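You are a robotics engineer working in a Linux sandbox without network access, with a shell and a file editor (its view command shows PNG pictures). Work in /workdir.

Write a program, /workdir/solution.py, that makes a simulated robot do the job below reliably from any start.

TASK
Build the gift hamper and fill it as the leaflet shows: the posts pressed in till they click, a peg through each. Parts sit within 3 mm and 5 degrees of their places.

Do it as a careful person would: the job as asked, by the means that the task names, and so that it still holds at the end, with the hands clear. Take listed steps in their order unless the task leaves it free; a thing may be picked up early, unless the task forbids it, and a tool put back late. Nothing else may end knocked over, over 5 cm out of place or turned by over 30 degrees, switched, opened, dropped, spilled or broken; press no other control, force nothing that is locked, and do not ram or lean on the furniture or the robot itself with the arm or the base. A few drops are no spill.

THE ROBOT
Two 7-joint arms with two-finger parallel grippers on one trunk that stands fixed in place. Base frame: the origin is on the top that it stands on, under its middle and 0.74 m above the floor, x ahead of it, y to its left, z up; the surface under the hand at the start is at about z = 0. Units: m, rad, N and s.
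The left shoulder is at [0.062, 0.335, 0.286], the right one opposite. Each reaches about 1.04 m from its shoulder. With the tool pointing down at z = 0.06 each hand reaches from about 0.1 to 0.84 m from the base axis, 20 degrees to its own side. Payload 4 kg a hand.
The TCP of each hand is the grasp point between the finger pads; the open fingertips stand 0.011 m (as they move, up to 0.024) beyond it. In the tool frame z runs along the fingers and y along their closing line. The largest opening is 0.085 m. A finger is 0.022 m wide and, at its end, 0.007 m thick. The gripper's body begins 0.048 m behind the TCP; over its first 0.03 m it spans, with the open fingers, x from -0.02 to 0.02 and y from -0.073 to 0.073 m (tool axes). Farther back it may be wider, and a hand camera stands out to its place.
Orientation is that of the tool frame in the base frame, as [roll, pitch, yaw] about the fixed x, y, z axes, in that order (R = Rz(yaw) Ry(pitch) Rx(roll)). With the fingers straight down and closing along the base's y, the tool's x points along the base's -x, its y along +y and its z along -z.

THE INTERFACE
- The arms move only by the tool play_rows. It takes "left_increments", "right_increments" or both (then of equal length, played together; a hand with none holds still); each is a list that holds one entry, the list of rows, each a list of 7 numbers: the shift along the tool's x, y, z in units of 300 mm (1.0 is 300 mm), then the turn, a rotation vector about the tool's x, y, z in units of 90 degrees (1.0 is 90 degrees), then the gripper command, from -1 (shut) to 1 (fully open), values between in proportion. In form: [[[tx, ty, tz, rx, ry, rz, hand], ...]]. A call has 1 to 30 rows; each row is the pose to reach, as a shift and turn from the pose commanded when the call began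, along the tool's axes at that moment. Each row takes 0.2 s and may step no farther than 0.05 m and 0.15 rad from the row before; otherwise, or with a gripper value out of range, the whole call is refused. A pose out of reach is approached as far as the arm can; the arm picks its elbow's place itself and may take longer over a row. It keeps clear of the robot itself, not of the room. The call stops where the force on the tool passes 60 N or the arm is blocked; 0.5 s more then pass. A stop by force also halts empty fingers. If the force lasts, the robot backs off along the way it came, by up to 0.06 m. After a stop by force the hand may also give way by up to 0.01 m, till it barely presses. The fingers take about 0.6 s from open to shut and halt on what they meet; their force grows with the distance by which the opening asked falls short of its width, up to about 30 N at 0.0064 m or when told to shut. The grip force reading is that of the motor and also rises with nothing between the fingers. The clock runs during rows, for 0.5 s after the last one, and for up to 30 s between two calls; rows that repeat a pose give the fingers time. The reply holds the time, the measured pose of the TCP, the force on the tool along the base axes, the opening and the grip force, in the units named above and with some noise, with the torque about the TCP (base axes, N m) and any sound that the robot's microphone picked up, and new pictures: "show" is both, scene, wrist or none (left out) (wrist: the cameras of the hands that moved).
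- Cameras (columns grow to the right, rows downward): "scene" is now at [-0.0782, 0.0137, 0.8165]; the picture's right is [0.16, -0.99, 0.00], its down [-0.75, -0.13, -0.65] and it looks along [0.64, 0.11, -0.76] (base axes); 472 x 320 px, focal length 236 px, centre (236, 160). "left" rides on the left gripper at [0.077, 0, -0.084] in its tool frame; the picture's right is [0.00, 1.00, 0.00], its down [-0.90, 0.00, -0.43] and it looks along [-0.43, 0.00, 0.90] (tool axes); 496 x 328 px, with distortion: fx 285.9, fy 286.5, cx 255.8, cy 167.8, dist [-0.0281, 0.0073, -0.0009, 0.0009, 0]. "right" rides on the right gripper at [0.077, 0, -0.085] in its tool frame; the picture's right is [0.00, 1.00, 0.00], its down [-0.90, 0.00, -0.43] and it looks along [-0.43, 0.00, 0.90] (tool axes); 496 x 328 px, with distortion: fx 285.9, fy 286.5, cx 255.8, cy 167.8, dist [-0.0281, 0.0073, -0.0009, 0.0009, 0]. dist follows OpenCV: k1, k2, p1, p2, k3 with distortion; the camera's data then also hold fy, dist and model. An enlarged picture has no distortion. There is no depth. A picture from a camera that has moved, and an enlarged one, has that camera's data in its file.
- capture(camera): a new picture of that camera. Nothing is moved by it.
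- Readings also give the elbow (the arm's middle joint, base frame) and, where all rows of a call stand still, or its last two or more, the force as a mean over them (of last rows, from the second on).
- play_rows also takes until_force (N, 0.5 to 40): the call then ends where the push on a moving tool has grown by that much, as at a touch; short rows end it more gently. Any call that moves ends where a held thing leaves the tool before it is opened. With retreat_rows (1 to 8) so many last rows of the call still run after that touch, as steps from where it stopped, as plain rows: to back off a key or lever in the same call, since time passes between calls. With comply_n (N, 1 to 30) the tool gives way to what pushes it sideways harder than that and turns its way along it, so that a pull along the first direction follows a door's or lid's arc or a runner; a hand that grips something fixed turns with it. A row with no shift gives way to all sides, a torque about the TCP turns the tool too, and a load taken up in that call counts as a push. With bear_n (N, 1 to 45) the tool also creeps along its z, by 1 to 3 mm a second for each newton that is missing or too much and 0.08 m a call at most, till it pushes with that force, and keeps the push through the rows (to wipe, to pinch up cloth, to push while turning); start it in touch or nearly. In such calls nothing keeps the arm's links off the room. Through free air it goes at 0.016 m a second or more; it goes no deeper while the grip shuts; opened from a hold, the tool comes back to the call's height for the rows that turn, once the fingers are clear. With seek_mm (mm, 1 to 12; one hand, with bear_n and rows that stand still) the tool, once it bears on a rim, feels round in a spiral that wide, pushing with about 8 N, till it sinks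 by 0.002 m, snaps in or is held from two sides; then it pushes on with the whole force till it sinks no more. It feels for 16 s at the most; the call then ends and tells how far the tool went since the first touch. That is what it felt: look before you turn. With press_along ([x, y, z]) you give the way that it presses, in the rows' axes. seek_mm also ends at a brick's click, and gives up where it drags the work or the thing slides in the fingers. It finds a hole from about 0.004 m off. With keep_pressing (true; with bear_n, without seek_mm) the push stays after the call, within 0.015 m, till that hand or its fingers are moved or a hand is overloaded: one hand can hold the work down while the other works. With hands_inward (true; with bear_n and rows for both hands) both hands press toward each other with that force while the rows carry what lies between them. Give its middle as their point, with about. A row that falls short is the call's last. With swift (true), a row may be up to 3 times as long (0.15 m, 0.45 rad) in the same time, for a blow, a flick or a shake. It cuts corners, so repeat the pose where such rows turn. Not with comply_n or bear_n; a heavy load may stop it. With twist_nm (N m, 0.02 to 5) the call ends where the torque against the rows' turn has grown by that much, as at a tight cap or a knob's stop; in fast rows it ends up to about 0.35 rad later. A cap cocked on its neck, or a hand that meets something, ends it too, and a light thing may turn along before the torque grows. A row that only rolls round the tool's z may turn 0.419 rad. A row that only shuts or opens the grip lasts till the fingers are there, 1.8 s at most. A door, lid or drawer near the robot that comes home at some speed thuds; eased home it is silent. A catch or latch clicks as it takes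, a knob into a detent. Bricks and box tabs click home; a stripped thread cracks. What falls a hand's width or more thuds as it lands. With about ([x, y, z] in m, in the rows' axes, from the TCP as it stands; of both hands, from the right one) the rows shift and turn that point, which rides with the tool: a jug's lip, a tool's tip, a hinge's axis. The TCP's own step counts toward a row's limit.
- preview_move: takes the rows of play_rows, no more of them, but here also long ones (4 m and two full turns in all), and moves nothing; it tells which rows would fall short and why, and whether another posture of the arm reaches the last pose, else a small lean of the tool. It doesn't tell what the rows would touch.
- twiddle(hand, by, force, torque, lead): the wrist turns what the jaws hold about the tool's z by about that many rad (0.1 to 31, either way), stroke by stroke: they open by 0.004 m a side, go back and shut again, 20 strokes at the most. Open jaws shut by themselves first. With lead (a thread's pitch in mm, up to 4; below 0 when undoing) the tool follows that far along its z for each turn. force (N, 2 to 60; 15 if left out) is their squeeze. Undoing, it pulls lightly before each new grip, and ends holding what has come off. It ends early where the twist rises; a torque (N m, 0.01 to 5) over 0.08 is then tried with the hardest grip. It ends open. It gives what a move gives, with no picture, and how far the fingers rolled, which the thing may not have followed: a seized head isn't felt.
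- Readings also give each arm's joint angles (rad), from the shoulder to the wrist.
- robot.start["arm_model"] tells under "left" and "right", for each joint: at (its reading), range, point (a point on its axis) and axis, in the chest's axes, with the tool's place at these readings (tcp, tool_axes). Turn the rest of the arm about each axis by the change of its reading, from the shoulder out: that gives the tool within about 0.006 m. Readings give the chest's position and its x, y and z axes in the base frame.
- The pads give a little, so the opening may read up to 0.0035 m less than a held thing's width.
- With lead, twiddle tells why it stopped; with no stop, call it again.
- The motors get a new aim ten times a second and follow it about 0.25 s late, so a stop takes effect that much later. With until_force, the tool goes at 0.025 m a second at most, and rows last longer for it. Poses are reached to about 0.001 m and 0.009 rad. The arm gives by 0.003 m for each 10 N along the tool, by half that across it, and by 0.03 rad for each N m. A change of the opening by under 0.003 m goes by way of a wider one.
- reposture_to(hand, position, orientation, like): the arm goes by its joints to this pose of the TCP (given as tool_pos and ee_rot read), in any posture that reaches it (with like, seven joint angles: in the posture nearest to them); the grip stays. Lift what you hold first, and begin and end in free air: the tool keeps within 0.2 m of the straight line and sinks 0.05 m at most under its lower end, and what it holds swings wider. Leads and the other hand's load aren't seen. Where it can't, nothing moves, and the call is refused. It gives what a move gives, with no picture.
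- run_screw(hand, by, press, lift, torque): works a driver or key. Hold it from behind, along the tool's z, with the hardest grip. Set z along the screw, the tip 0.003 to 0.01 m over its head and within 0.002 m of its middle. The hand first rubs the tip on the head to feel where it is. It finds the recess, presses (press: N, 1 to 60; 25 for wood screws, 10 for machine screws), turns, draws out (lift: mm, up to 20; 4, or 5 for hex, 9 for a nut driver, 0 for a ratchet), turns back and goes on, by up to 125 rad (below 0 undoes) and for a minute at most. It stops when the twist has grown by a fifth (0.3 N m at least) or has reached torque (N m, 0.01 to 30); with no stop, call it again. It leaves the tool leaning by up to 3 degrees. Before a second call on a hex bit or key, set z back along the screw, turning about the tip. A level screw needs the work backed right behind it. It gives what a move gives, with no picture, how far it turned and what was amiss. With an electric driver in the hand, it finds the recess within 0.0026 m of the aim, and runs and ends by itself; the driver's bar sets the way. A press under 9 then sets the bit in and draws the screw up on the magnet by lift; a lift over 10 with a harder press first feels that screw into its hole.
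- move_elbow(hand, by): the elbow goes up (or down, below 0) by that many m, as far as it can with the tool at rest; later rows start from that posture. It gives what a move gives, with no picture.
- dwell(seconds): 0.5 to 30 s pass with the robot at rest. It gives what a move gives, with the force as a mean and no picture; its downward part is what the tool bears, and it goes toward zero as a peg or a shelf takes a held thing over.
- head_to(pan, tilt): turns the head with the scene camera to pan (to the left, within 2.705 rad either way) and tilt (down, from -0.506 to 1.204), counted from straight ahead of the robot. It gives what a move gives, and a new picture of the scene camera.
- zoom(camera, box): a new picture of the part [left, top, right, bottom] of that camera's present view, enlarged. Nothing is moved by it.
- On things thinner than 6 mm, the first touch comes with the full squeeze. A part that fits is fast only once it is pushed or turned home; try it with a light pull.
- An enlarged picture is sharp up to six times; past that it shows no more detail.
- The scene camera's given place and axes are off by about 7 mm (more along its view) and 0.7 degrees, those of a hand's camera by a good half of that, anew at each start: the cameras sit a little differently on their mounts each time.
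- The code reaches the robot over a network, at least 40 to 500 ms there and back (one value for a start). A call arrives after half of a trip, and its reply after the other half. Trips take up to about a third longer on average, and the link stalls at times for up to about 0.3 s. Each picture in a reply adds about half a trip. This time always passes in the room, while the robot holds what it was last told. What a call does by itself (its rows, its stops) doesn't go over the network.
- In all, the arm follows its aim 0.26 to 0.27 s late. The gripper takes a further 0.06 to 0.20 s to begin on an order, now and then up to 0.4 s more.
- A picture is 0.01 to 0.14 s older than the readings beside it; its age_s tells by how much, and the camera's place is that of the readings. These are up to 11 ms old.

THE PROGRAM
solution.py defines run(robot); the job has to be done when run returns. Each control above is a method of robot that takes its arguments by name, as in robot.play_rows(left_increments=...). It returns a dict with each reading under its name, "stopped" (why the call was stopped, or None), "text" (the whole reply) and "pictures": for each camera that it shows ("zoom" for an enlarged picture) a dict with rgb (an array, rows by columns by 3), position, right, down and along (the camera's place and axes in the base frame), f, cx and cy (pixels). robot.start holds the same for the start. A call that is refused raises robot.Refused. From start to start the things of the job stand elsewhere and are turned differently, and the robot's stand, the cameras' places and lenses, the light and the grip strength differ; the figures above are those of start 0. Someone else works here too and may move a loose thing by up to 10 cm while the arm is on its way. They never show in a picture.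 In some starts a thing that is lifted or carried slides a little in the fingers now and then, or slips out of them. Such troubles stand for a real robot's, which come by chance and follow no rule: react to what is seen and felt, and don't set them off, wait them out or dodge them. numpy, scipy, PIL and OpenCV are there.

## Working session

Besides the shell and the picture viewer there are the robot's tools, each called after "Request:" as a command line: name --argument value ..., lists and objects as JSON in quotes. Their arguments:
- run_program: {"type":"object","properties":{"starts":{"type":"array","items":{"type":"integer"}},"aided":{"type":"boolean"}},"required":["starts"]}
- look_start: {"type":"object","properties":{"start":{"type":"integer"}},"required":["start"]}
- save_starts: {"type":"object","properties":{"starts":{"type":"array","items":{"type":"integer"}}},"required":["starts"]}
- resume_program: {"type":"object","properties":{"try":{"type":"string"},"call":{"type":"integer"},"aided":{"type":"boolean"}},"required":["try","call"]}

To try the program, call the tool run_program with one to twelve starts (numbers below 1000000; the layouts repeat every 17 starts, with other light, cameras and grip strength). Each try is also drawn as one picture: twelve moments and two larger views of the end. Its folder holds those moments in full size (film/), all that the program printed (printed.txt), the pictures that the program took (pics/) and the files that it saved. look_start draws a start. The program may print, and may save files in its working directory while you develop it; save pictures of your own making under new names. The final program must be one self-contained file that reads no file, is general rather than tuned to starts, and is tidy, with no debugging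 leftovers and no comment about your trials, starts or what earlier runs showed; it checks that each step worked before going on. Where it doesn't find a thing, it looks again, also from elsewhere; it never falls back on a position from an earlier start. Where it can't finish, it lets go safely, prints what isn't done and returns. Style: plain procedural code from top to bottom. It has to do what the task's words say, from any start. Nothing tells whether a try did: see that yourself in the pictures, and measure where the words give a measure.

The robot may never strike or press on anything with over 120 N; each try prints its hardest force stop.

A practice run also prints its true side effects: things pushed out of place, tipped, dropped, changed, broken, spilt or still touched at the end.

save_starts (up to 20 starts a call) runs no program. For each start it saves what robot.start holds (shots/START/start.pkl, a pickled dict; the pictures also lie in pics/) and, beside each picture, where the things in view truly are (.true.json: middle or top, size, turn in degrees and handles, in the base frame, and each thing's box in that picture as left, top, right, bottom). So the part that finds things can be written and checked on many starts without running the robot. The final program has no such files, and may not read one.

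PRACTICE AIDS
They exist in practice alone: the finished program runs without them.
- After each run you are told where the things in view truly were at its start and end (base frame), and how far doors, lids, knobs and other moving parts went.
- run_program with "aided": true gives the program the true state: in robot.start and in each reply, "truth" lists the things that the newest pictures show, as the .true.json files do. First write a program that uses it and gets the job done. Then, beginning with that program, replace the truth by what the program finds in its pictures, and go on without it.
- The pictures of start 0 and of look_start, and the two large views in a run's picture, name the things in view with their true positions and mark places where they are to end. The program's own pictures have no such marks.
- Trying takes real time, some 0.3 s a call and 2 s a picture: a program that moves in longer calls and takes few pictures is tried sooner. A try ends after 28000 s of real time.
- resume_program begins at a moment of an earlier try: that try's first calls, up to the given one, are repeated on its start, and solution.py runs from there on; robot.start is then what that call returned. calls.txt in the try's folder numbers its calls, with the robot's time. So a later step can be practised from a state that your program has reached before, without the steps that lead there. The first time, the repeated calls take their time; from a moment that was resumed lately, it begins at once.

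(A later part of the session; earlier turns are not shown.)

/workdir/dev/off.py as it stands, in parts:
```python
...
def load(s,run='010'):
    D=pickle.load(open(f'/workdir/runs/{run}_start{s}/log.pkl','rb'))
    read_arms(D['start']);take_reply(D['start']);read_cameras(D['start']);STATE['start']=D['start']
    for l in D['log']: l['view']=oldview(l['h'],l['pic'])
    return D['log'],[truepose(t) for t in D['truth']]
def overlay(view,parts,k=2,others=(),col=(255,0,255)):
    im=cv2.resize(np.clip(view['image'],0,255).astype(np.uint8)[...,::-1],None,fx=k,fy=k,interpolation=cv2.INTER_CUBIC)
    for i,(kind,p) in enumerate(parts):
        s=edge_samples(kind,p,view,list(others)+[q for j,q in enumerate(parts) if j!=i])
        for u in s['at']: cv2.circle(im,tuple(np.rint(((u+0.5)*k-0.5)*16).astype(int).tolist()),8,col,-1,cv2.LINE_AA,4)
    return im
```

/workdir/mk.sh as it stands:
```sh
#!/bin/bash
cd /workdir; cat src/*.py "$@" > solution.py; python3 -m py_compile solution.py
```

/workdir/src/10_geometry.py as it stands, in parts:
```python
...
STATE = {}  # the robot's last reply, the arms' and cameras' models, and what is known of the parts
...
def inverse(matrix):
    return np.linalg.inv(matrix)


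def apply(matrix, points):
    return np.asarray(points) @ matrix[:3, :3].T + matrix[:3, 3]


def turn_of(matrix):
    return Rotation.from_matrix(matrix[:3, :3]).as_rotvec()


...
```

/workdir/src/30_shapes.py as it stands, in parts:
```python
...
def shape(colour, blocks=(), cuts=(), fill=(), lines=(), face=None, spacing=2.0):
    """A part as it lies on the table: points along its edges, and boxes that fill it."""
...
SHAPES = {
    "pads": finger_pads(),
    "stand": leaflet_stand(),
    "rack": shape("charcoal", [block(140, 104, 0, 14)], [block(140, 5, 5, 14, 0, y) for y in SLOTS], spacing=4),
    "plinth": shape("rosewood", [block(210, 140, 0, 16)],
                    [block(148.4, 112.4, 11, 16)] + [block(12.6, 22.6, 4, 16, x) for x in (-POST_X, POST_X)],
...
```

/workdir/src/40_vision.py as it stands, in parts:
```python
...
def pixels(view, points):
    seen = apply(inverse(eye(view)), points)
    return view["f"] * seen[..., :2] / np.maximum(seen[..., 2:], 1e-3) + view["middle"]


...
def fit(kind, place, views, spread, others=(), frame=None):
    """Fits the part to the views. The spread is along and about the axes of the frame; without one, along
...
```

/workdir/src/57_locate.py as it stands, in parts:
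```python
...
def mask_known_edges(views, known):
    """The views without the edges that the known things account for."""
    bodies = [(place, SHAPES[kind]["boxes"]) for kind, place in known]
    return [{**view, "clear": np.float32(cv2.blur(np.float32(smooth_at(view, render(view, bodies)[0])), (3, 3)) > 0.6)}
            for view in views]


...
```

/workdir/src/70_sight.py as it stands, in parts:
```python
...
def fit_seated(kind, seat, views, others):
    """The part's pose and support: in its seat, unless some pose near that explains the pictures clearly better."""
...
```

```bash
cd /workdir; cat src/80_handle*; cat dev/tail.py; cat dev/t17.py
```

```text
# ---------------------------------------------------------------- taking and putting down

def line_up(robot, hand, target, points, tolerance, way=UP):
    """Moves to the target till these points of the tool's frame are in their places, seen along the way."""
    for attempt in range(10):
        shift_to(robot, hand, between(tool(hand), target, 0.7 if attempt else 1))
        miss = norm(np.cross(apply(tool(hand), points) - apply(target, points), way), 1).max()
        if miss < tolerance * (1 + attempt / 6):
            break


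def feel(robot, hand, shift, force, step=0.002):
    """Moves by the shift, gently, till it meets this force; tells whether it did."""
    rows = line(tool(hand), moved(tool(hand), shift), max(step, norm(shift) / 28))
    return bool(play(robot, hand, rows, until_force=force)["stopped"])


def seek(robot, hand, way, width=2):
    """Feels round on a rim till the held part sinks in."""
    along = (tool(hand)[:3, :3].T @ way).tolist()
    play(robot, hand, [tool(hand)] * 3, bear_n=8, press_along=along, seek_mm=width)


def grip(robot, part, plan):
    """Comes up to the part, measuring it on the way, and shuts the fingers on it."""
    hand, kind = plan["hand"], part["kind"]
    part["pose"] = part["pose"] @ plan["turn"]
    aim = part["pose"] @ plan["aim"]
    out = -aim[:3, 2] if STATE[other_hand(hand)]["held"] else way_out(aim)
    tips = apply(aim, (0, 0, tip_length(plan["width"])))
    depth = min(0.03, ((apply(part["pose"], SHAPES[kind]["corners"]) - tips) @ out).max() + 0.011)
    set_opening(robot, hand, plan["opening"])
    travel(robot, hand, moved(aim, HOVER * out))
    sight(robot, hand, part, 0.004)
    shift_to(robot, hand, moved(part["pose"] @ plan["aim"], depth * out))
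    sight(robot, hand, part, 0.0015)
    aim = part["pose"] @ plan["aim"]
    line_up(robot, hand, moved(aim, depth * out), [(0, 0, 0.02), (0.04, 0, 0.02)], 0.0007, out)
    if feel(robot, hand, (aim - tool(hand))[:3, 3] @ out * out, 5, 0.003):
        if (tool(hand) - aim)[:3, 3] @ out > 0.003:
            give_up_grip(robot, part, plan, out, f"the fingers met something before the {kind}")
        shift_to(robot, hand, moved(tool(hand), 0.0008 * out))
    set_opening(robot, hand, 0.0)
    if not -0.004 < reading(hand, "opening") - plan["width"] < 0.004 or reading(hand, "opening") < 0.002:
        give_up_grip(robot, part, plan, out, f"the fingers did not close on the {kind}")
    in_hand = inverse(plan["pose"])
    in_hand[[0, 2], 3] += (inverse(tool(hand)) @ aim)[[0, 2], 3]
    STATE[hand].update({"held": part, "in hand": in_hand, "settled": in_hand, "planned": in_hand, "width": plan["width"]})


def give_up_grip(robot, part, plan, out, reason):
    """Opens the fingers and draws them back; the part may not lie as it seemed to."""
    set_opening(robot, plan["hand"], plan["opening"])
    shift_to(robot, plan["hand"], moved(part["pose"] @ plan["aim"], HOVER * out))
    lose(part, part["pose"])
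    raise Setback(reason)


def take(robot, part, plan):
    """Grips the part, lifts it and measures it in the hand."""
    hand = plan["hand"]
    if "meeting" in plan:
        take(robot, part, plan["pick"])
        return hand_over(robot, part, plan)
    grip(robot, part, plan)
    low, top = raised(tool(hand), 0.02), lifted(hand, tool(hand), tool(hand)[2, 3] + HOVER)
    follow(robot, hand, line(tool(hand), low, 0.007) + line(low, top, 0.015) + [top])
    sight_load(robot, hand)


def hand_over(robot, part, plan):
    """Holds the part out in the air for the other hand, which takes it over by its plan."""
    giver = plan["pick"]["hand"]
    travel(robot, giver, holding_at(giver, plan["meeting"]))
    sight_load(robot, giver)
    part["pose"] = load_pose(giver)
    grip(robot, part, plan)
    STATE[giver]["held"], STATE["working"] = None, giver
    set_opening(robot, giver, STATE[giver]["width"] + SPARE)
    shift_to(robot, giver, tool(giver) @ pose((0, 0, -HOVER)))
    sight_load(robot, plan["hand"])


def let_go(robot, hand):
    """Opens the fingers a little and draws the hand up and away."""
    part = STATE[hand]["held"]
    part["pose"], STATE[hand]["held"] = load_pose(hand), None
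    set_opening(robot, hand, STATE[hand]["width"] + RELEASE)
    low, top = raised(tool(hand), 0.02), lifted(hand, tool(hand), tool(hand)[2, 3] + HOVER)
    follow(robot, hand, line(tool(hand), low, 0.01) + line(low, top, 0.02))


def set_down(robot, hand, spot):
    """Puts the held part down on the table."""
    part = STATE[hand]["held"]
    travel(robot, hand, raised(holding_at(hand, spot), 0.04))
    try:
        sight_load(robot, hand)
        height = 0.011
    except Setback:
        height = 0.04
    shift_to(robot, hand, raised(holding_at(hand, spot), height))
    feel(robot, hand, -(height + 0.004) * UP, 3, 0.0015)
    let_go(robot, hand)
    part["pose"] = moved(spot, (part["pose"] - spot)[:3, 3] * (1, 1, 0))


def put_aside(robot, hand):
    """Sets the held part down on a free spot, or where it came from: upright, if the hand's hold allows that."""
    part, others = STATE[hand]["held"], scenery()
    kind, grasp = part["kind"], {"pose": inverse(STATE[hand]["in hand"]), "width": STATE[hand]["width"]}
    for rest, (margin, limit) in itertools.product(RESTS, ((0.03, 1.5), (0.008, 5))):
        turns = [turn for turn in turns_of(kind) if from_above(rest @ turn @ grasp["pose"])]
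        spots = free_spots(kind, load_pose(hand), others, rest, margin) if turns else []
        if underside(kind, part["pose"]) < 0.001 and part["pose"][2, :3] @ rest[2, :3] > 0.999:
            spots.append(part["pose"])
        for spot, turn in itertools.product(spots, turns):
            if put_cost(hand, kind, [raised(spot @ turn, 0.002)], grasp, others) < limit:
                return set_down(robot, hand, spot @ turn)
    raise Setback(f"there is no room to put the {kind} down")


# ---------------------------------------------------------------- seating

def goals_of(job):
    """The poses through which the part is led at the end, in the base frame."""
    seat, way = raised(hamper() @ job["seat"], job["drop"]), hamper()[:3, :3] @ job["along"]
    return [seat] if job["along"][2] else [moved(seat, -way * part * job["way"]) for part in (1, 0.5, 0)]


def aim_at_seat(robot, hand, job, views):
    """Brings the held part just before its seat; returns the seat's pose."""
    kind, way = job["kind"], hamper()[:3, :3] @ job["along"]
    before = pose(-way * (job["way"] + (0.007 if "divider" in kind else 0.0015)))
    for move, height in ((travel, 0.035), (shift_to, 0.003)):
        if np.any(np.array(apart(STATE[hand]["in hand"], STATE[hand]["planned"])) > (0.004, 0.06)):
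            grasp = {"pose": inverse(STATE[hand]["in hand"]), "width": STATE[hand]["width"]}
            if put_cost(hand, kind, [raised(goal, 0.001) for goal in goals_of(job)], grasp, scenery()) == np.inf:
                raise Setback(f"the {kind} has slid too far in the fingers")
        move(robot, hand, raised(holding_at(hand, before @ hamper() @ job["seat"]), height))
        views = views + [sight_load(robot, hand)]
    sight_hamper(views, 0.001)
    seat = sight_seat(views, job)
    points = apply(STATE[hand]["in hand"], SHAPES[kind]["corners"])
    tolerance = 0.0007 if "jar" in kind or "bar" in kind or kind == "peg" else 0.0004
    line_up(robot, hand, holding_at(hand, before @ seat), points, tolerance, way)
    return seat


def way_left(hand, job, seat):
    """How far the held part still is from where it is to be let go."""
    return (seat - load_pose(hand))[:3, 3] @ hamper()[:3, :3] @ job["along"] - job["drop"]


def enter(robot, hand, job, seat, may_seek):
    """Pushes the held part a little way past the rim; tells whether it went in."""
    way, rim = hamper()[:3, :3] @ job["along"], job["way"] - job["drop"]
    feel(robot, hand, way * (way_left(hand, job, seat) - rim + 0.0035), 3, 0.001)
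    early = way_left(hand, job, seat) - rim
    if early > -0.0015 and may_seek:
        seek(robot, hand, way)
    if way_left(hand, job, seat) - rim < min(early, 0) - 0.0015 or early < -0.0015:
        return True
    if 0.001 < early < 0.012:  # met so soon, the part has slid down in the fingers
        STATE[hand]["settled"] = inverse(tool(hand)) @ moved(load_pose(hand), early * way)
    return False


def square_up(robot, hand, job, seat):
    """Presses a divider on the rim beside its grooves, which levels it in the fingers and tells its height."""
    shift_to(robot, hand, moved(tool(hand), 0.008 * seat[:3, 1]))
    if not feel(robot, hand, -0.014 * UP, 7, 0.0007):
        raise Setback("the divider did not meet the rim")
    place = load_pose(hand)
    on_rim = flat(*place[:2, 3], seat[2, 3] + job["way"], yaw_of(place))
    STATE[hand]["in hand"] = STATE[hand]["settled"] = inverse(tool(hand)) @ on_rim
    shift_to(robot, hand, raised(tool(hand), 0.002))


def thread(robot, hand, job, seat):
    """Tries a divider on its grooves, too lightly to swing it in the fingers, till both its ends go in freely."""
    square_up(robot, hand, job, seat)
    points = apply(STATE[hand]["in hand"], SHAPES[job["kind"]]["corners"])
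    for x, y, yaw in ((0, 0, 0), (0, 0, 0), (-0.5, 0, 0), (0.5, 0, 0), (0, -0.5, 0), (0, 0.5, 0), (0, 0, -7), (0, 0, 7)):
        line_up(robot, hand, holding_at(hand, seat @ flat(x * MM, y * MM, job["way"] + 0.001, yaw / 1000)), points, 0.0003)
        feel(robot, hand, (job["way"] - way_left(hand, job, seat) - 0.003) * UP, 1.5, 0.0003)
        if way_left(hand, job, seat) < job["way"] - 0.002:
            return True
    return False


def push_home(robot, hand, job, seat):
    """Pushes the held part on till it is in its seat or is stopped."""
    kind, way = job["kind"], hamper()[:3, :3] @ job["along"]
    beyond = 0 if job["drop"] or kind == "peg" else 0.0015
    for attempt in range(4 if kind in ("peg", "rail", "post") else 1):
        if attempt % 2:
            seek(robot, hand, way)
        feel(robot, hand, way * (way_left(hand, job, seat) + beyond), 3.5 if "divider" in kind else 6)
        if way_left(hand, job, seat) < (0.004 if kind == "post" else 0.0015):
            break


def seat_part(robot, hand, job, views):
    """Brings the held part into its seat and lets go; tells whether it was felt to get all the way."""
    kind, way = job["kind"], hamper()[:3, :3] @ job["along"]
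    for attempt in range(5):
        seat = aim_at_seat(robot, hand, job, views)
        start = tool(hand)
        if thread(robot, hand, job, seat) if "divider" in kind else enter(robot, hand, job, seat, attempt > 1):
            push_home(robot, hand, job, seat)
            # Drawn back, a divider that has caught in its grooves would lift the tray.
            if way_left(hand, job, seat) < (0.006 if kind == "post" else 0.01) or "divider" in kind:
                break
        elif attempt > 2 and job["way"] < 0.01:
            break  # a tray or the lid is safe on the rim, and can be taken from there afresh
        shift_to(robot, hand, moved(tool(hand), way * ((start - tool(hand))[:3, 3] @ way - 0.008)))
    else:
        raise Setback(f"the {kind} did not go in")
    if kind == "post" and not STATE["clicked"]:
        feel(robot, hand, way * 0.01, 28, 0.001)
    home = way_left(hand, job, seat) < 0.0015
    let_go(robot, hand)
    return home


def press_on(robot, point, yaws, force, travel_most):
    """Presses down on a point with the shut fingertips, by so far at most; returns the height that they got to."""
    options = [(effort(hand, raised(target, 0.008), 0.0, scenery()) + 3 * lean, hand, target)
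               for hand in HANDS for yaw in yaws for lean in (0, 0.15, 0.3)
               for target in [pointing_down(point, yaw, lean) @ pose((0, 0, -tip_length(0.0)))]]
    cost, hand, target = min(options, key=lambda option: option[0])
    if cost == np.inf:
        raise Setback("no hand can press there")
    set_opening(robot, hand, 0.0)
    travel(robot, hand, raised(target, 0.03))
    line_up(robot, hand, raised(target, 0.008), [(0, 0, 0.02)], 0.0008)
    feel(robot, hand, -0.008 * UP - travel_most * UP, force, 0.001)
    reached = point[2] + (tool(hand) - target)[2, 3]
    shift_to(robot, hand, raised(target, 0.03))
    return reached


def press_down(robot, part, job):
    """Presses a divider or the rail down, toward the end that is higher."""
    seat, slope = hamper() @ job["seat"], part["pose"][2, 0]
    point = SHAPES[part["kind"]]["corners"].max(0) * UP + (np.clip(slope * 0.8, -0.035, 0.035), 0, 0)
    above = max(0, (apply(part["pose"], point) - apply(seat, point))[2])
    part["pose"] = raised(seat, above)
    reached = press_on(robot, apply(part["pose"], point), yaw_of(seat) + np.array([0, np.pi]), 10, above + 0.002)
    part["pose"] = raised(seat, max(0, reached - apply(seat, point)[2]))


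def centre_peg(robot, part, job):
    """Grips a peg that is in its hole once more, and slides it to the middle."""
    seat, way = hamper() @ job["seat"], hamper()[:3, 0]
    plan = best_plan("peg", part["pose"], [part["pose"], seat], scenery(part), turns=[np.eye(4)])
    if plan is None:
        raise Setback("the peg cannot be gripped again")
    grip(robot, part, plan)
    feel(robot, plan["hand"], way * ((seat - load_pose(plan["hand"]))[:3, 3] @ way), 15, 0.001)
    let_go(robot, plan["hand"])


def click_home(robot, part, job):
    """Presses on the post's top, unless it has clicked already."""
    if not STATE["clicked"]:
        reached = press_on(robot, apply(part["pose"], POST_TOP), yaw_of(hamper()) + np.arange(4) * np.pi / 2, 35, 0.016)
        if not STATE["clicked"] and reached > apply(job["seat"], POST_TOP)[2] + 0.001:
            raise Setback("the post did not click home")


# ================= development instrumentation
import pickle, traceback, time as _time
np.set_printoptions(suppress=True, linewidth=220)
_LOG = open("log.txt", "w"); _FITS = []; _N = [0]; _VIEWS = {}; _SNAP = {}; _CALLS = []; _HUNTS = []
def L(*a): print(*a, file=_LOG, flush=True)
def V6(d): return f"{(d[:3,3]*1000).round(2)} {(turn_of(d)*1000).round(1)}"
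def _state(): return pickle.dumps({k: v for k, v in STATE.items() if k != "reply"})
class _Proxy:
    def __init__(s, r): s.r = r; s.start = r.start; s.Refused = r.Refused
    def __getattr__(s, name):
        def f(**k):
            h = k.get("hand") or k.get("camera") or ("left" if "left_increments" in k else "right")
            try: r = getattr(s.r, name)(**k)
            except s.r.Refused as e:
                L("   REFUSED", name, e); raise
            _N[0] += 1
            if name in ("zoom", "capture"): L(f"   #{_N[0]} {name} {h} {k.get('box')}"); return r
            rows = k.get(h + "_increments", [[]])[0]
            extra = [l for l in r["text"].split("\n") if l and not l.startswith(("left_", "right_", "chest", "head", "time", "left joints", "right joints"))]
            extra = [l.replace("the force on the tool changed by as much as was asked; the commanded pose now lies on the row's line, as far along as the tool got", "UF") for l in extra]
            _CALLS.append((name, k, {a: b for a, b in r.items() if a not in ("pictures", "text")}))
            opts = {a: (np.round(b, 2).tolist()) for a, b in k.items() if "incre" not in a and a not in ("hand", "like", "position", "orientation", "show")}
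            if h in HANDS:
              L(f"   #{_N[0]} t={r['time']:.0f} {h[0]} {'n='+str(len(rows)) if rows else name}", opts or "", (np.array(r[h+'_tool_pos'])*1000).round(1), "F", r[h+"_force"], "T", r[h+"_ft_torque"], f"o={r[h+'_opening']*1000:.1f}/{r[h+'_grasp_force']:.0f} j3={r[h+'_joint angles'][2]:.2f}", *extra)
            return r
        return f
_look = look
def look(robot, hand, *things):
    v = _look(robot, hand, *things); v["n"] = _N[0]
    _VIEWS[v["n"]] = {k: (x.astype(np.uint8) if k == "image" else x) for k, x in v.items()}
    return v
_fit = fit; _QUIET = [0]
def fit(kind, place, views, spread, others=(), frame=None):
    p, su = _fit(kind, place, views, spread, others, frame)
    if not _QUIET[0] and "n" in views[0]:
        cm = colour_match(kind, p, views[0], list(others)) if "colour" in SHAPES[kind] else 1
        L(f"  fit[{len(_FITS)}] {kind} v{[v['n'] for v in views]} su={su:.2f} col={cm:.2f} d={V6(inverse(place) @ p)} at {(p[:3,3]*1000).round(1)}")
        _FITS.append(dict(kind=kind, start=place, pose=p, views=[v["n"] for v in views], blockers=[v["blockers"] for v in views], others=list(others), spread=spread, frame=frame, shape=SHAPES[kind] if kind == "hamper" else None))
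    return p, su
def _quiet(f):
    def g(*a, **k):
        _QUIET[0] += 1
        try: return f(*a, **k)
        finally: _QUIET[0] -= 1
    return g
detect, detect_dividers, fit_mounts, seat_camera, judge, find_hamper = map(_quiet, (detect, detect_dividers, fit_mounts, seat_camera, judge, find_hamper))
def _traced(f):
    def g(*a, **k):
        L(" >", f.__name__, *[x["kind"] for x in a if isinstance(x, dict) and "kind" in x],
          *[f"{x['hand']} cost={x['cost']:.1f} open={x['opening']*1000:.0f} grasp={V6(x['pose'])}" for x in a if isinstance(x, dict) and "aim" in x], f"cpu {_time.process_time():.0f}")
        try: return f(*a, **k)
        except Setback as e:
            L(" ! SETBACK in", f.__name__, e); raise
    return g
for _n in ("take", "seat_part", "set_down", "let_go", "survey", "recover", "enter", "push_home", "aim_at_seat", "press_down", "centre_peg", "press_on", "take_off", "put_aside", "choose", "overview", "click_home", "withdraw",
           "hunt", "hand_over", "thread", "square_up", "turn_upright", "look_round"):
    if _n in globals(): globals()[_n] = _traced(globals()[_n])
_line_up = line_up
def line_up(robot, hand, target, *a):
    _line_up(robot, hand, target, *a)
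    L("  lined up", V6(inverse(target) @ tool(hand)))
_sight_seated = sight_seated
def sight_seated(robot, part, job):
    _sight_seated(robot, part, job)
    L(f" SEATED {part['kind']} miss={miss_of(part, job)*1000:.1f}", V6(inverse(hamper() @ job["seat"]) @ part["pose"]))
_sight_load = sight_load
def sight_load(robot, hand):
    b = STATE[hand]["in hand"]; v = _sight_load(robot, hand)
    L(f" LOAD moved {apart(b, STATE[hand]['in hand'])[0]*1000:.1f}mm {apart(b, STATE[hand]['in hand'])[1]*1000:.0f}mrad", V6(inverse(b) @ STATE[hand]["in hand"])); return v
_locate = locate
def locate(kind, views, region, known, hints):
    p, m = _locate(kind, views, region, known, hints)
    L(f" LOCATE[{len(_HUNTS)}] {kind} v{[v['n'] for v in views]} merit={m:.3f} middle {(middle_of(kind, p)*1000).round(1)} z-row {p[2,:3].round(2)}")
    _HUNTS.append(dict(kind=kind, views=[(v["n"], v["tool"]) for v in views], region=region, known=known, hints=hints, pose=p, merit=m, state=_state()))
    return p, m
_survey = survey
def survey(robot, lookouts):
    L("  missing before", [p["kind"] for p in STATE["parts"] if p["pose"] is None])
    _survey(robot, lookouts)
    L("  missing after", [p["kind"] for p in STATE["parts"] if p["pose"] is None])
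_choose = choose; _CHOICES = []
def choose(robot, job):
    _CHOICES.append((_N[0], job, _state())); return _choose(robot, job)
_do_step = do_step
def do_step(robot, job):
    n = [j is job for j in ALL_STEPS].index(True)
    L(f"STEP {n} {job['kind']} call {_N[0]} cpu {_time.process_time():.0f}")
    _SNAP.setdefault(n, (_N[0], _state()))
    return _do_step(robot, job)
ALL_STEPS = list(STEPS)
_run = run
def run(robot):
    robot = _Proxy(robot)
    try:
        dev_run(robot) if "dev_run" in globals() else _run(robot)
    except Exception:
        L(traceback.format_exc()); print(traceback.format_exc()[-100:])
    L("END call", _N[0], "cpu", _time.process_time())
    pickle.dump(dict(calls=_CALLS, fits=_FITS, views=_VIEWS, snap=_SNAP, hunts=_HUNTS, choices=_CHOICES, state={k: v for k, v in STATE.items() if k != "reply"}), open("log.pkl", "wb"))
# the seated check on logged views
exec(open('/workdir/dev/off.py').read())
for run in sys.argv[1:]:
  D=pickle.load(open(f'/workdir/runs/{run}/log.pkl','rb'));STATE.update(D['state'])
  for n,f in enumerate(D['fits']):
    if tuple(f['spread'])==(0.0015, 0.0015, 0.0003, 0.002, 0.002, 0.01):
        V=[{**D['views'][k],'blockers':b,'clear':None,'image':D['views'][k]['image'].astype(np.float32)} for k,b in zip(f['views'],f['blockers'])]
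        t=time.time();kind,seat,others=f['kind'],f['start'],f['others']
        M=mask_known_edges(V,others);s0=fit(kind,seat,M,f['spread'],others)[1]
        p,su=fit_seated(kind,seat,V,others);b=SHAPES[kind]['corners']*(UP if 'jar' in kind else 1)
        far=max([(s,) for first in range(len(V)) for w in (0.002,0.005) for q,s in [fit(kind,raised(seat,.002),M[first:]+M[:first],(w,w,.004,.035,.035,10*w),others)] if norm(apply(q,b)-apply(seat,b),1).max()>0.003]+[(0,)])[0]
        print(run[-6:],n,kind.ljust(14),f"tight {s0:.2f} best {su:.2f} rival {far:.2f} col {colour_match(kind,p,V[0],others):.2f} miss {norm(apply(p,b)-apply(seat,b),1).max()*1000:.1f} {time.time()-t:.1f}s")
```

```bash
cd /workdir; export OMP_NUM_THREADS=1 OPENBLAS_NUM_THREADS=1; cat dev/off.py; cat dev/show.py; cat dev/lg.sh; ./mk.sh dev/tail.py; python3 dev/t17.py 018_start4 018_start12
```

```text
import pickle,glob,sys,time
for f in sorted(glob.glob('/workdir/src/*.py')): exec(compile(open(f).read(),f,'exec'))
np.set_printoptions(suppress=True,linewidth=200)
NAMES={'hamper plinth':'plinth','deep hamper tray':'deep tray','shallow hamper tray':'shallow tray','long notched divider':'long divider','short notched divider':'short divider','plain divider':'plain divider','small dark honey jar':'dark jar','small pale honey jar':'pale jar','red tea bar':'red bar','green tea bar':'green bar','blue tea bar':'blue bar','hamper lid':'lid','bamboo peg':'peg','hamper handle rail':'rail'}
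def truepose(t):
    k=NAMES.get(t['name'],t['name'])
    return k,flat(t['centre'][0],t['centre'][1],t['foot_top_z'][0],np.radians(t['yaw']+(90 if 'bar' in k else 0)))
def oldview(h,pic):
    v=as_view(h,pic)
    if 'dist' in pic:
        lens,plain=(np.array([[pic["f"],0,v['middle'][0]],[0,f,v['middle'][1]],[0,0,1]]) for f in (pic["fy"],pic["f"]))
        v['image']=cv2.undistort(v['image'],lens,np.array(pic["dist"]),None,plain)
    v['blockers']=blockers(h,v['tool']);return v
def load(s,run='010'):
    D=pickle.load(open(f'/workdir/runs/{run}_start{s}/log.pkl','rb'))
    read_arms(D['start']);take_reply(D['start']);read_cameras(D['start']);STATE['start']=D['start']
    for l in D['log']: l['view']=oldview(l['h'],l['pic'])
    return D['log'],[truepose(t) for t in D['truth']]
def overlay(view,parts,k=2,others=(),col=(255,0,255)):
    im=cv2.resize(np.clip(view['image'],0,255).astype(np.uint8)[...,::-1],None,fx=k,fy=k,interpolation=cv2.INTER_CUBIC)
    for i,(kind,p) in enumerate(parts):
        s=edge_samples(kind,p,view,list(others)+[q for j,q in enumerate(parts) if j!=i])
        for u in s['at']: cv2.circle(im,tuple(np.rint(((u+0.5)*k-0.5)*16).astype(int).tolist()),8,col,-1,cv2.LINE_AA,4)
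    return im
# usage: show.py run out k fit[:viewindex] ...
exec(open('/workdir/dev/off.py').read())
run,k=sys.argv[1],float(sys.argv[2]);D=pickle.load(open(f'/workdir/runs/{run}/log.pkl','rb'));STATE.update(D['state'])
ims=[]
for a in sys.argv[3:]:
    if a[0]=='v':
        v=D['views'][int(a[1:])];ims.append(cv2.resize(v['image'][...,::-1],None,fx=k,fy=k,interpolation=cv2.INTER_CUBIC));continue
    n,_,j=a.partition(':');j=int(j or 0);f=D['fits'][int(n)]
    v={**D['views'][f['views'][j]],'blockers':f['blockers'][j]};v['image']=v['image'].astype(np.float32)
    if f['shape'] is not None: SHAPES['hamper']=f['shape']
    ims.append(overlay(v,[(f['kind'],f['pose'])],k,f['others']))
c=2 if len(ims)>1 and k>1 else min(3,len(ims))
while len(ims)%c: ims.append(ims[0]*0)
ims=[cv2.resize(i,ims[0].shape[1::-1]) for i in ims]
cv2.imwrite('/workdir/pics/a.png',np.vstack([np.hstack(ims[i:i+c]) for i in range(0,len(ims),c)]))
#!/bin/bash
# lg.sh run from_call to_call [width]: the log between two calls, without the simple fits
awk -v a=$2 -v b=$3 '/^ +#[0-9]+/{n=substr($1,2)+0} n>=a&&n<=b' /workdir/runs/$1/log.txt | grep -v zoom | sed "s/ j3=[-0-9.]*//; s/  */ /g; s/'until_force'/uf/; s/; the commanded pose is now the measured one//" | cut -c1-${4:-190}
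start4 17 deep tray      tight 0.89 best 0.89 rival 0.00 col 0.93 miss 0.9 1.6s
start4 50 long divider   tight 0.67 best 0.81 rival 0.81 col 0.80 miss 4.3 0.9s
start4 70 short divider  tight 0.70 best 0.70 rival 0.71 col 0.91 miss 0.2 0.8s
start4 90 pale jar       tight 0.79 best 0.79 rival 0.00 col 0.99 miss 0.7 0.6s
start4 110 dark jar       tight 0.80 best 0.80 rival 0.00 col 0.99 miss 0.7 0.7s
start4 130 dark jar       tight 0.84 best 0.84 rival 0.00 col 0.99 miss 0.5 0.7s
start4 150 pale jar       tight 0.82 best 0.82 rival 0.00 col 0.99 miss 0.6 0.8s
start4 194 shallow tray   tight 0.86 best 0.86 rival 0.00 col 0.93 miss 1.3 1.8s
start4 214 plain divider  tight 0.85 best 0.85 rival 0.00 col 0.96 miss 0.2 1.0s
start4 242 plain divider  tight 0.89 best 0.89 rival 0.81 col 0.96 miss 0.4 1.1s
start4 262 red bar        tight 0.78 best 0.78 rival 0.80 col 0.84 miss 2.3 1.0s
start4 282 green bar      tight 0.54 best 0.66 rival 0.66 col 0.74 miss 3.7 1.0s
start4 302 blue bar       tight 0.60 best 0.60 rival 0.66 col 0.80 miss 0.9 1.1s
start4 322 lid            tight 0.72 best 0.72 rival 0.44 col 0.96 miss 1.1 1.4s
start4 342 post           tight 0.80 best 0.80 rival 0.78 col 0.96 miss 2.3 1.3s
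start4 377 post           tight 0.76 best 0.76 rival 0.00 col 0.64 miss 1.9 1.6s
start4 398 rail           tight 0.80 best 0.80 rival 0.00 col 0.88 miss 1.4 1.9s
start4 429 peg            tight 0.87 best 0.87 rival 0.00 col 0.91 miss 1.6 1.1s
start4 449 peg            tight 0.81 best 0.81 rival 0.00 col 0.83 miss 2.4 1.3s
tart12 41 deep tray      tight 0.90 best 0.90 rival 0.00 col 0.89 miss 1.4 1.5s
tart12 61 long divider   tight 0.80 best 0.80 rival 0.00 col 0.89 miss 0.6 0.9s
tart12 81 short divider  tight 0.72 best 0.72 rival 0.00 col 0.89 miss 0.3 0.8s
tart12 101 pale jar       tight 0.83 best 0.83 rival 0.00 col 0.99 miss 0.6 0.7s
tart12 121 dark jar       tight 0.74 best 0.74 rival 0.43 col 0.99 miss 1.0 0.7s
tart12 141 dark jar       tight 0.78 best 0.78 rival 0.00 col 0.99 miss 1.2 0.6s
tart12 161 pale jar       tight 0.80 best 0.80 rival 0.00 col 0.99 miss 0.8 0.7s
tart12 181 shallow tray   tight 0.81 best 0.81 rival 0.00 col 0.94 miss 1.1 1.8s
tart12 201 plain divider  tight 0.87 best 0.87 rival 0.00 col 0.95 miss 0.4 1.0s
tart12 221 plain divider  tight 0.87 best 0.87 rival 0.57 col 0.95 miss 0.4 1.0s
tart12 241 red bar        tight 0.61 best 0.72 rival 0.72 col 0.83 miss 4.0 1.0s
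tart12 269 red bar        tight 0.58 best 0.72 rival 0.72 col 0.83 miss 4.0 1.0s
tart12 289 green bar      tight 0.58 best 0.66 rival 0.68 col 0.75 miss 3.5 1.0s
tart12 309 blue bar       tight 0.63 best 0.70 rival 0.60 col 0.84 miss 2.3 1.0s
tart12 337 lid            tight 0.57 best 0.78 rival 0.78 col 0.95 miss 12.7 1.3s
```

```bash
cd /workdir; export OMP_NUM_THREADS=1 OPENBLAS_NUM_THREADS=1; cat > dev/t18.py <<'E'
# the seated check on logged views, with pictures: t18.py run fitnumber...
exec(open('/workdir/dev/off.py').read())
run=sys.argv[1];D=pickle.load(open(f'/workdir/runs/{run}/log.pkl','rb'));STATE.update(D['state'])
ims=[]
for n in map(int,sys.argv[2:]):
    f=D['fits'][n]
    V=[{**D['views'][k],'blockers':b,'clear':None,'image':D['views'][k]['image'].astype(np.float32)} for k,b in zip(f['views'],f['blockers'])]
    kind,seat,others=f['kind'],f['start'],f['others']
    M=mask_known_edges(V,others);p0,s0=fit(kind,seat,M,f['spread'],others)
    p,su=fit_seated(kind,seat,V,others)
    for q in p0,p:
        d=inverse(seat)@q;print(kind,(d[:3,3]*1000).round(2),(turn_of(d)*1000).round(1))
    for v in V:
        u=pixels(v,apply(seat,SHAPES[kind]['corners']));lo=np.maximum(0,u.min(0)-15).astype(int);hi=(u.max(0)+15).astype(int)
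        row=[]
        for q in p0,p:
            im=overlay(v,[(kind,q)],4,others)[4*lo[1]:4*hi[1],4*lo[0]:4*hi[0]]
            k=min(700/im.shape[1],450/im.shape[0]);im=cv2.resize(im,None,fx=k,fy=k,interpolation=cv2.INTER_AREA)
            c=np.zeros((450,700,3),np.uint8);c[:im.shape[0],:im.shape[1]]=im[:450,:700];row.append(c)
        ims.append(np.hstack(row))
cv2.imwrite('/workdir/pics/a.png',np.vstack(ims))
E
python3 dev/t18.py 018_start12 241
```

```text
red bar [-1.94 -0.14 -0.45] [ 0.2 -0.6 22.8]
red bar [-1.95  0.07 -1.23] [ 30.8 -16.9  30.7]
```

View /workdir/pics/a.png

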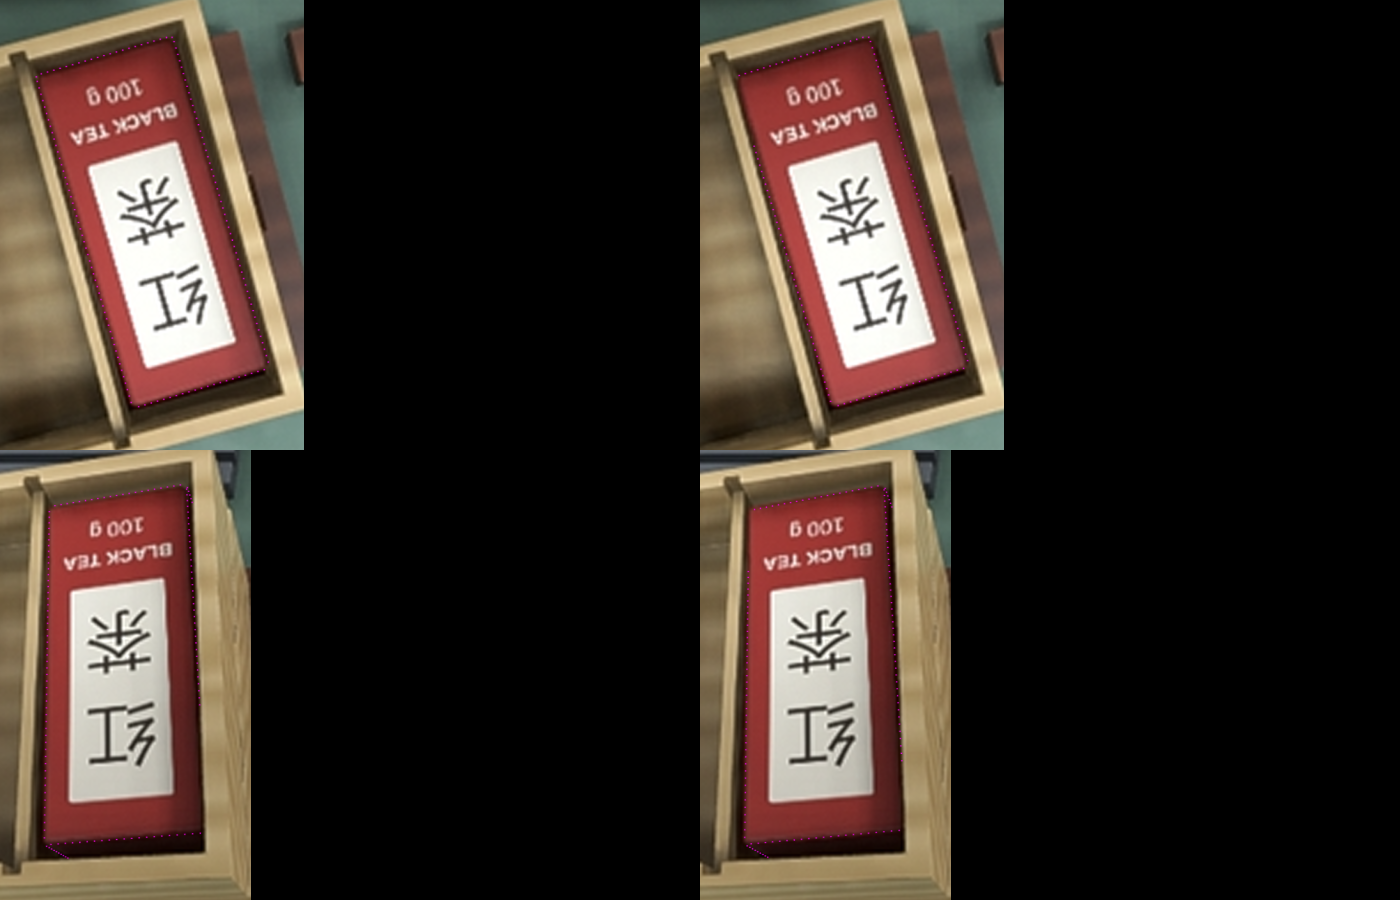

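```bash
cd /workdir; export OMP_NUM_THREADS=1 OPENBLAS_NUM_THREADS=1; python3 dev/t18.py 018_start4 50
```

```text
long divider [-0.11  0.22  0.05] [-0.1 -0.   1.4]
long divider [-1.29  0.53  4.06] [8.  0.5 2.6]
```

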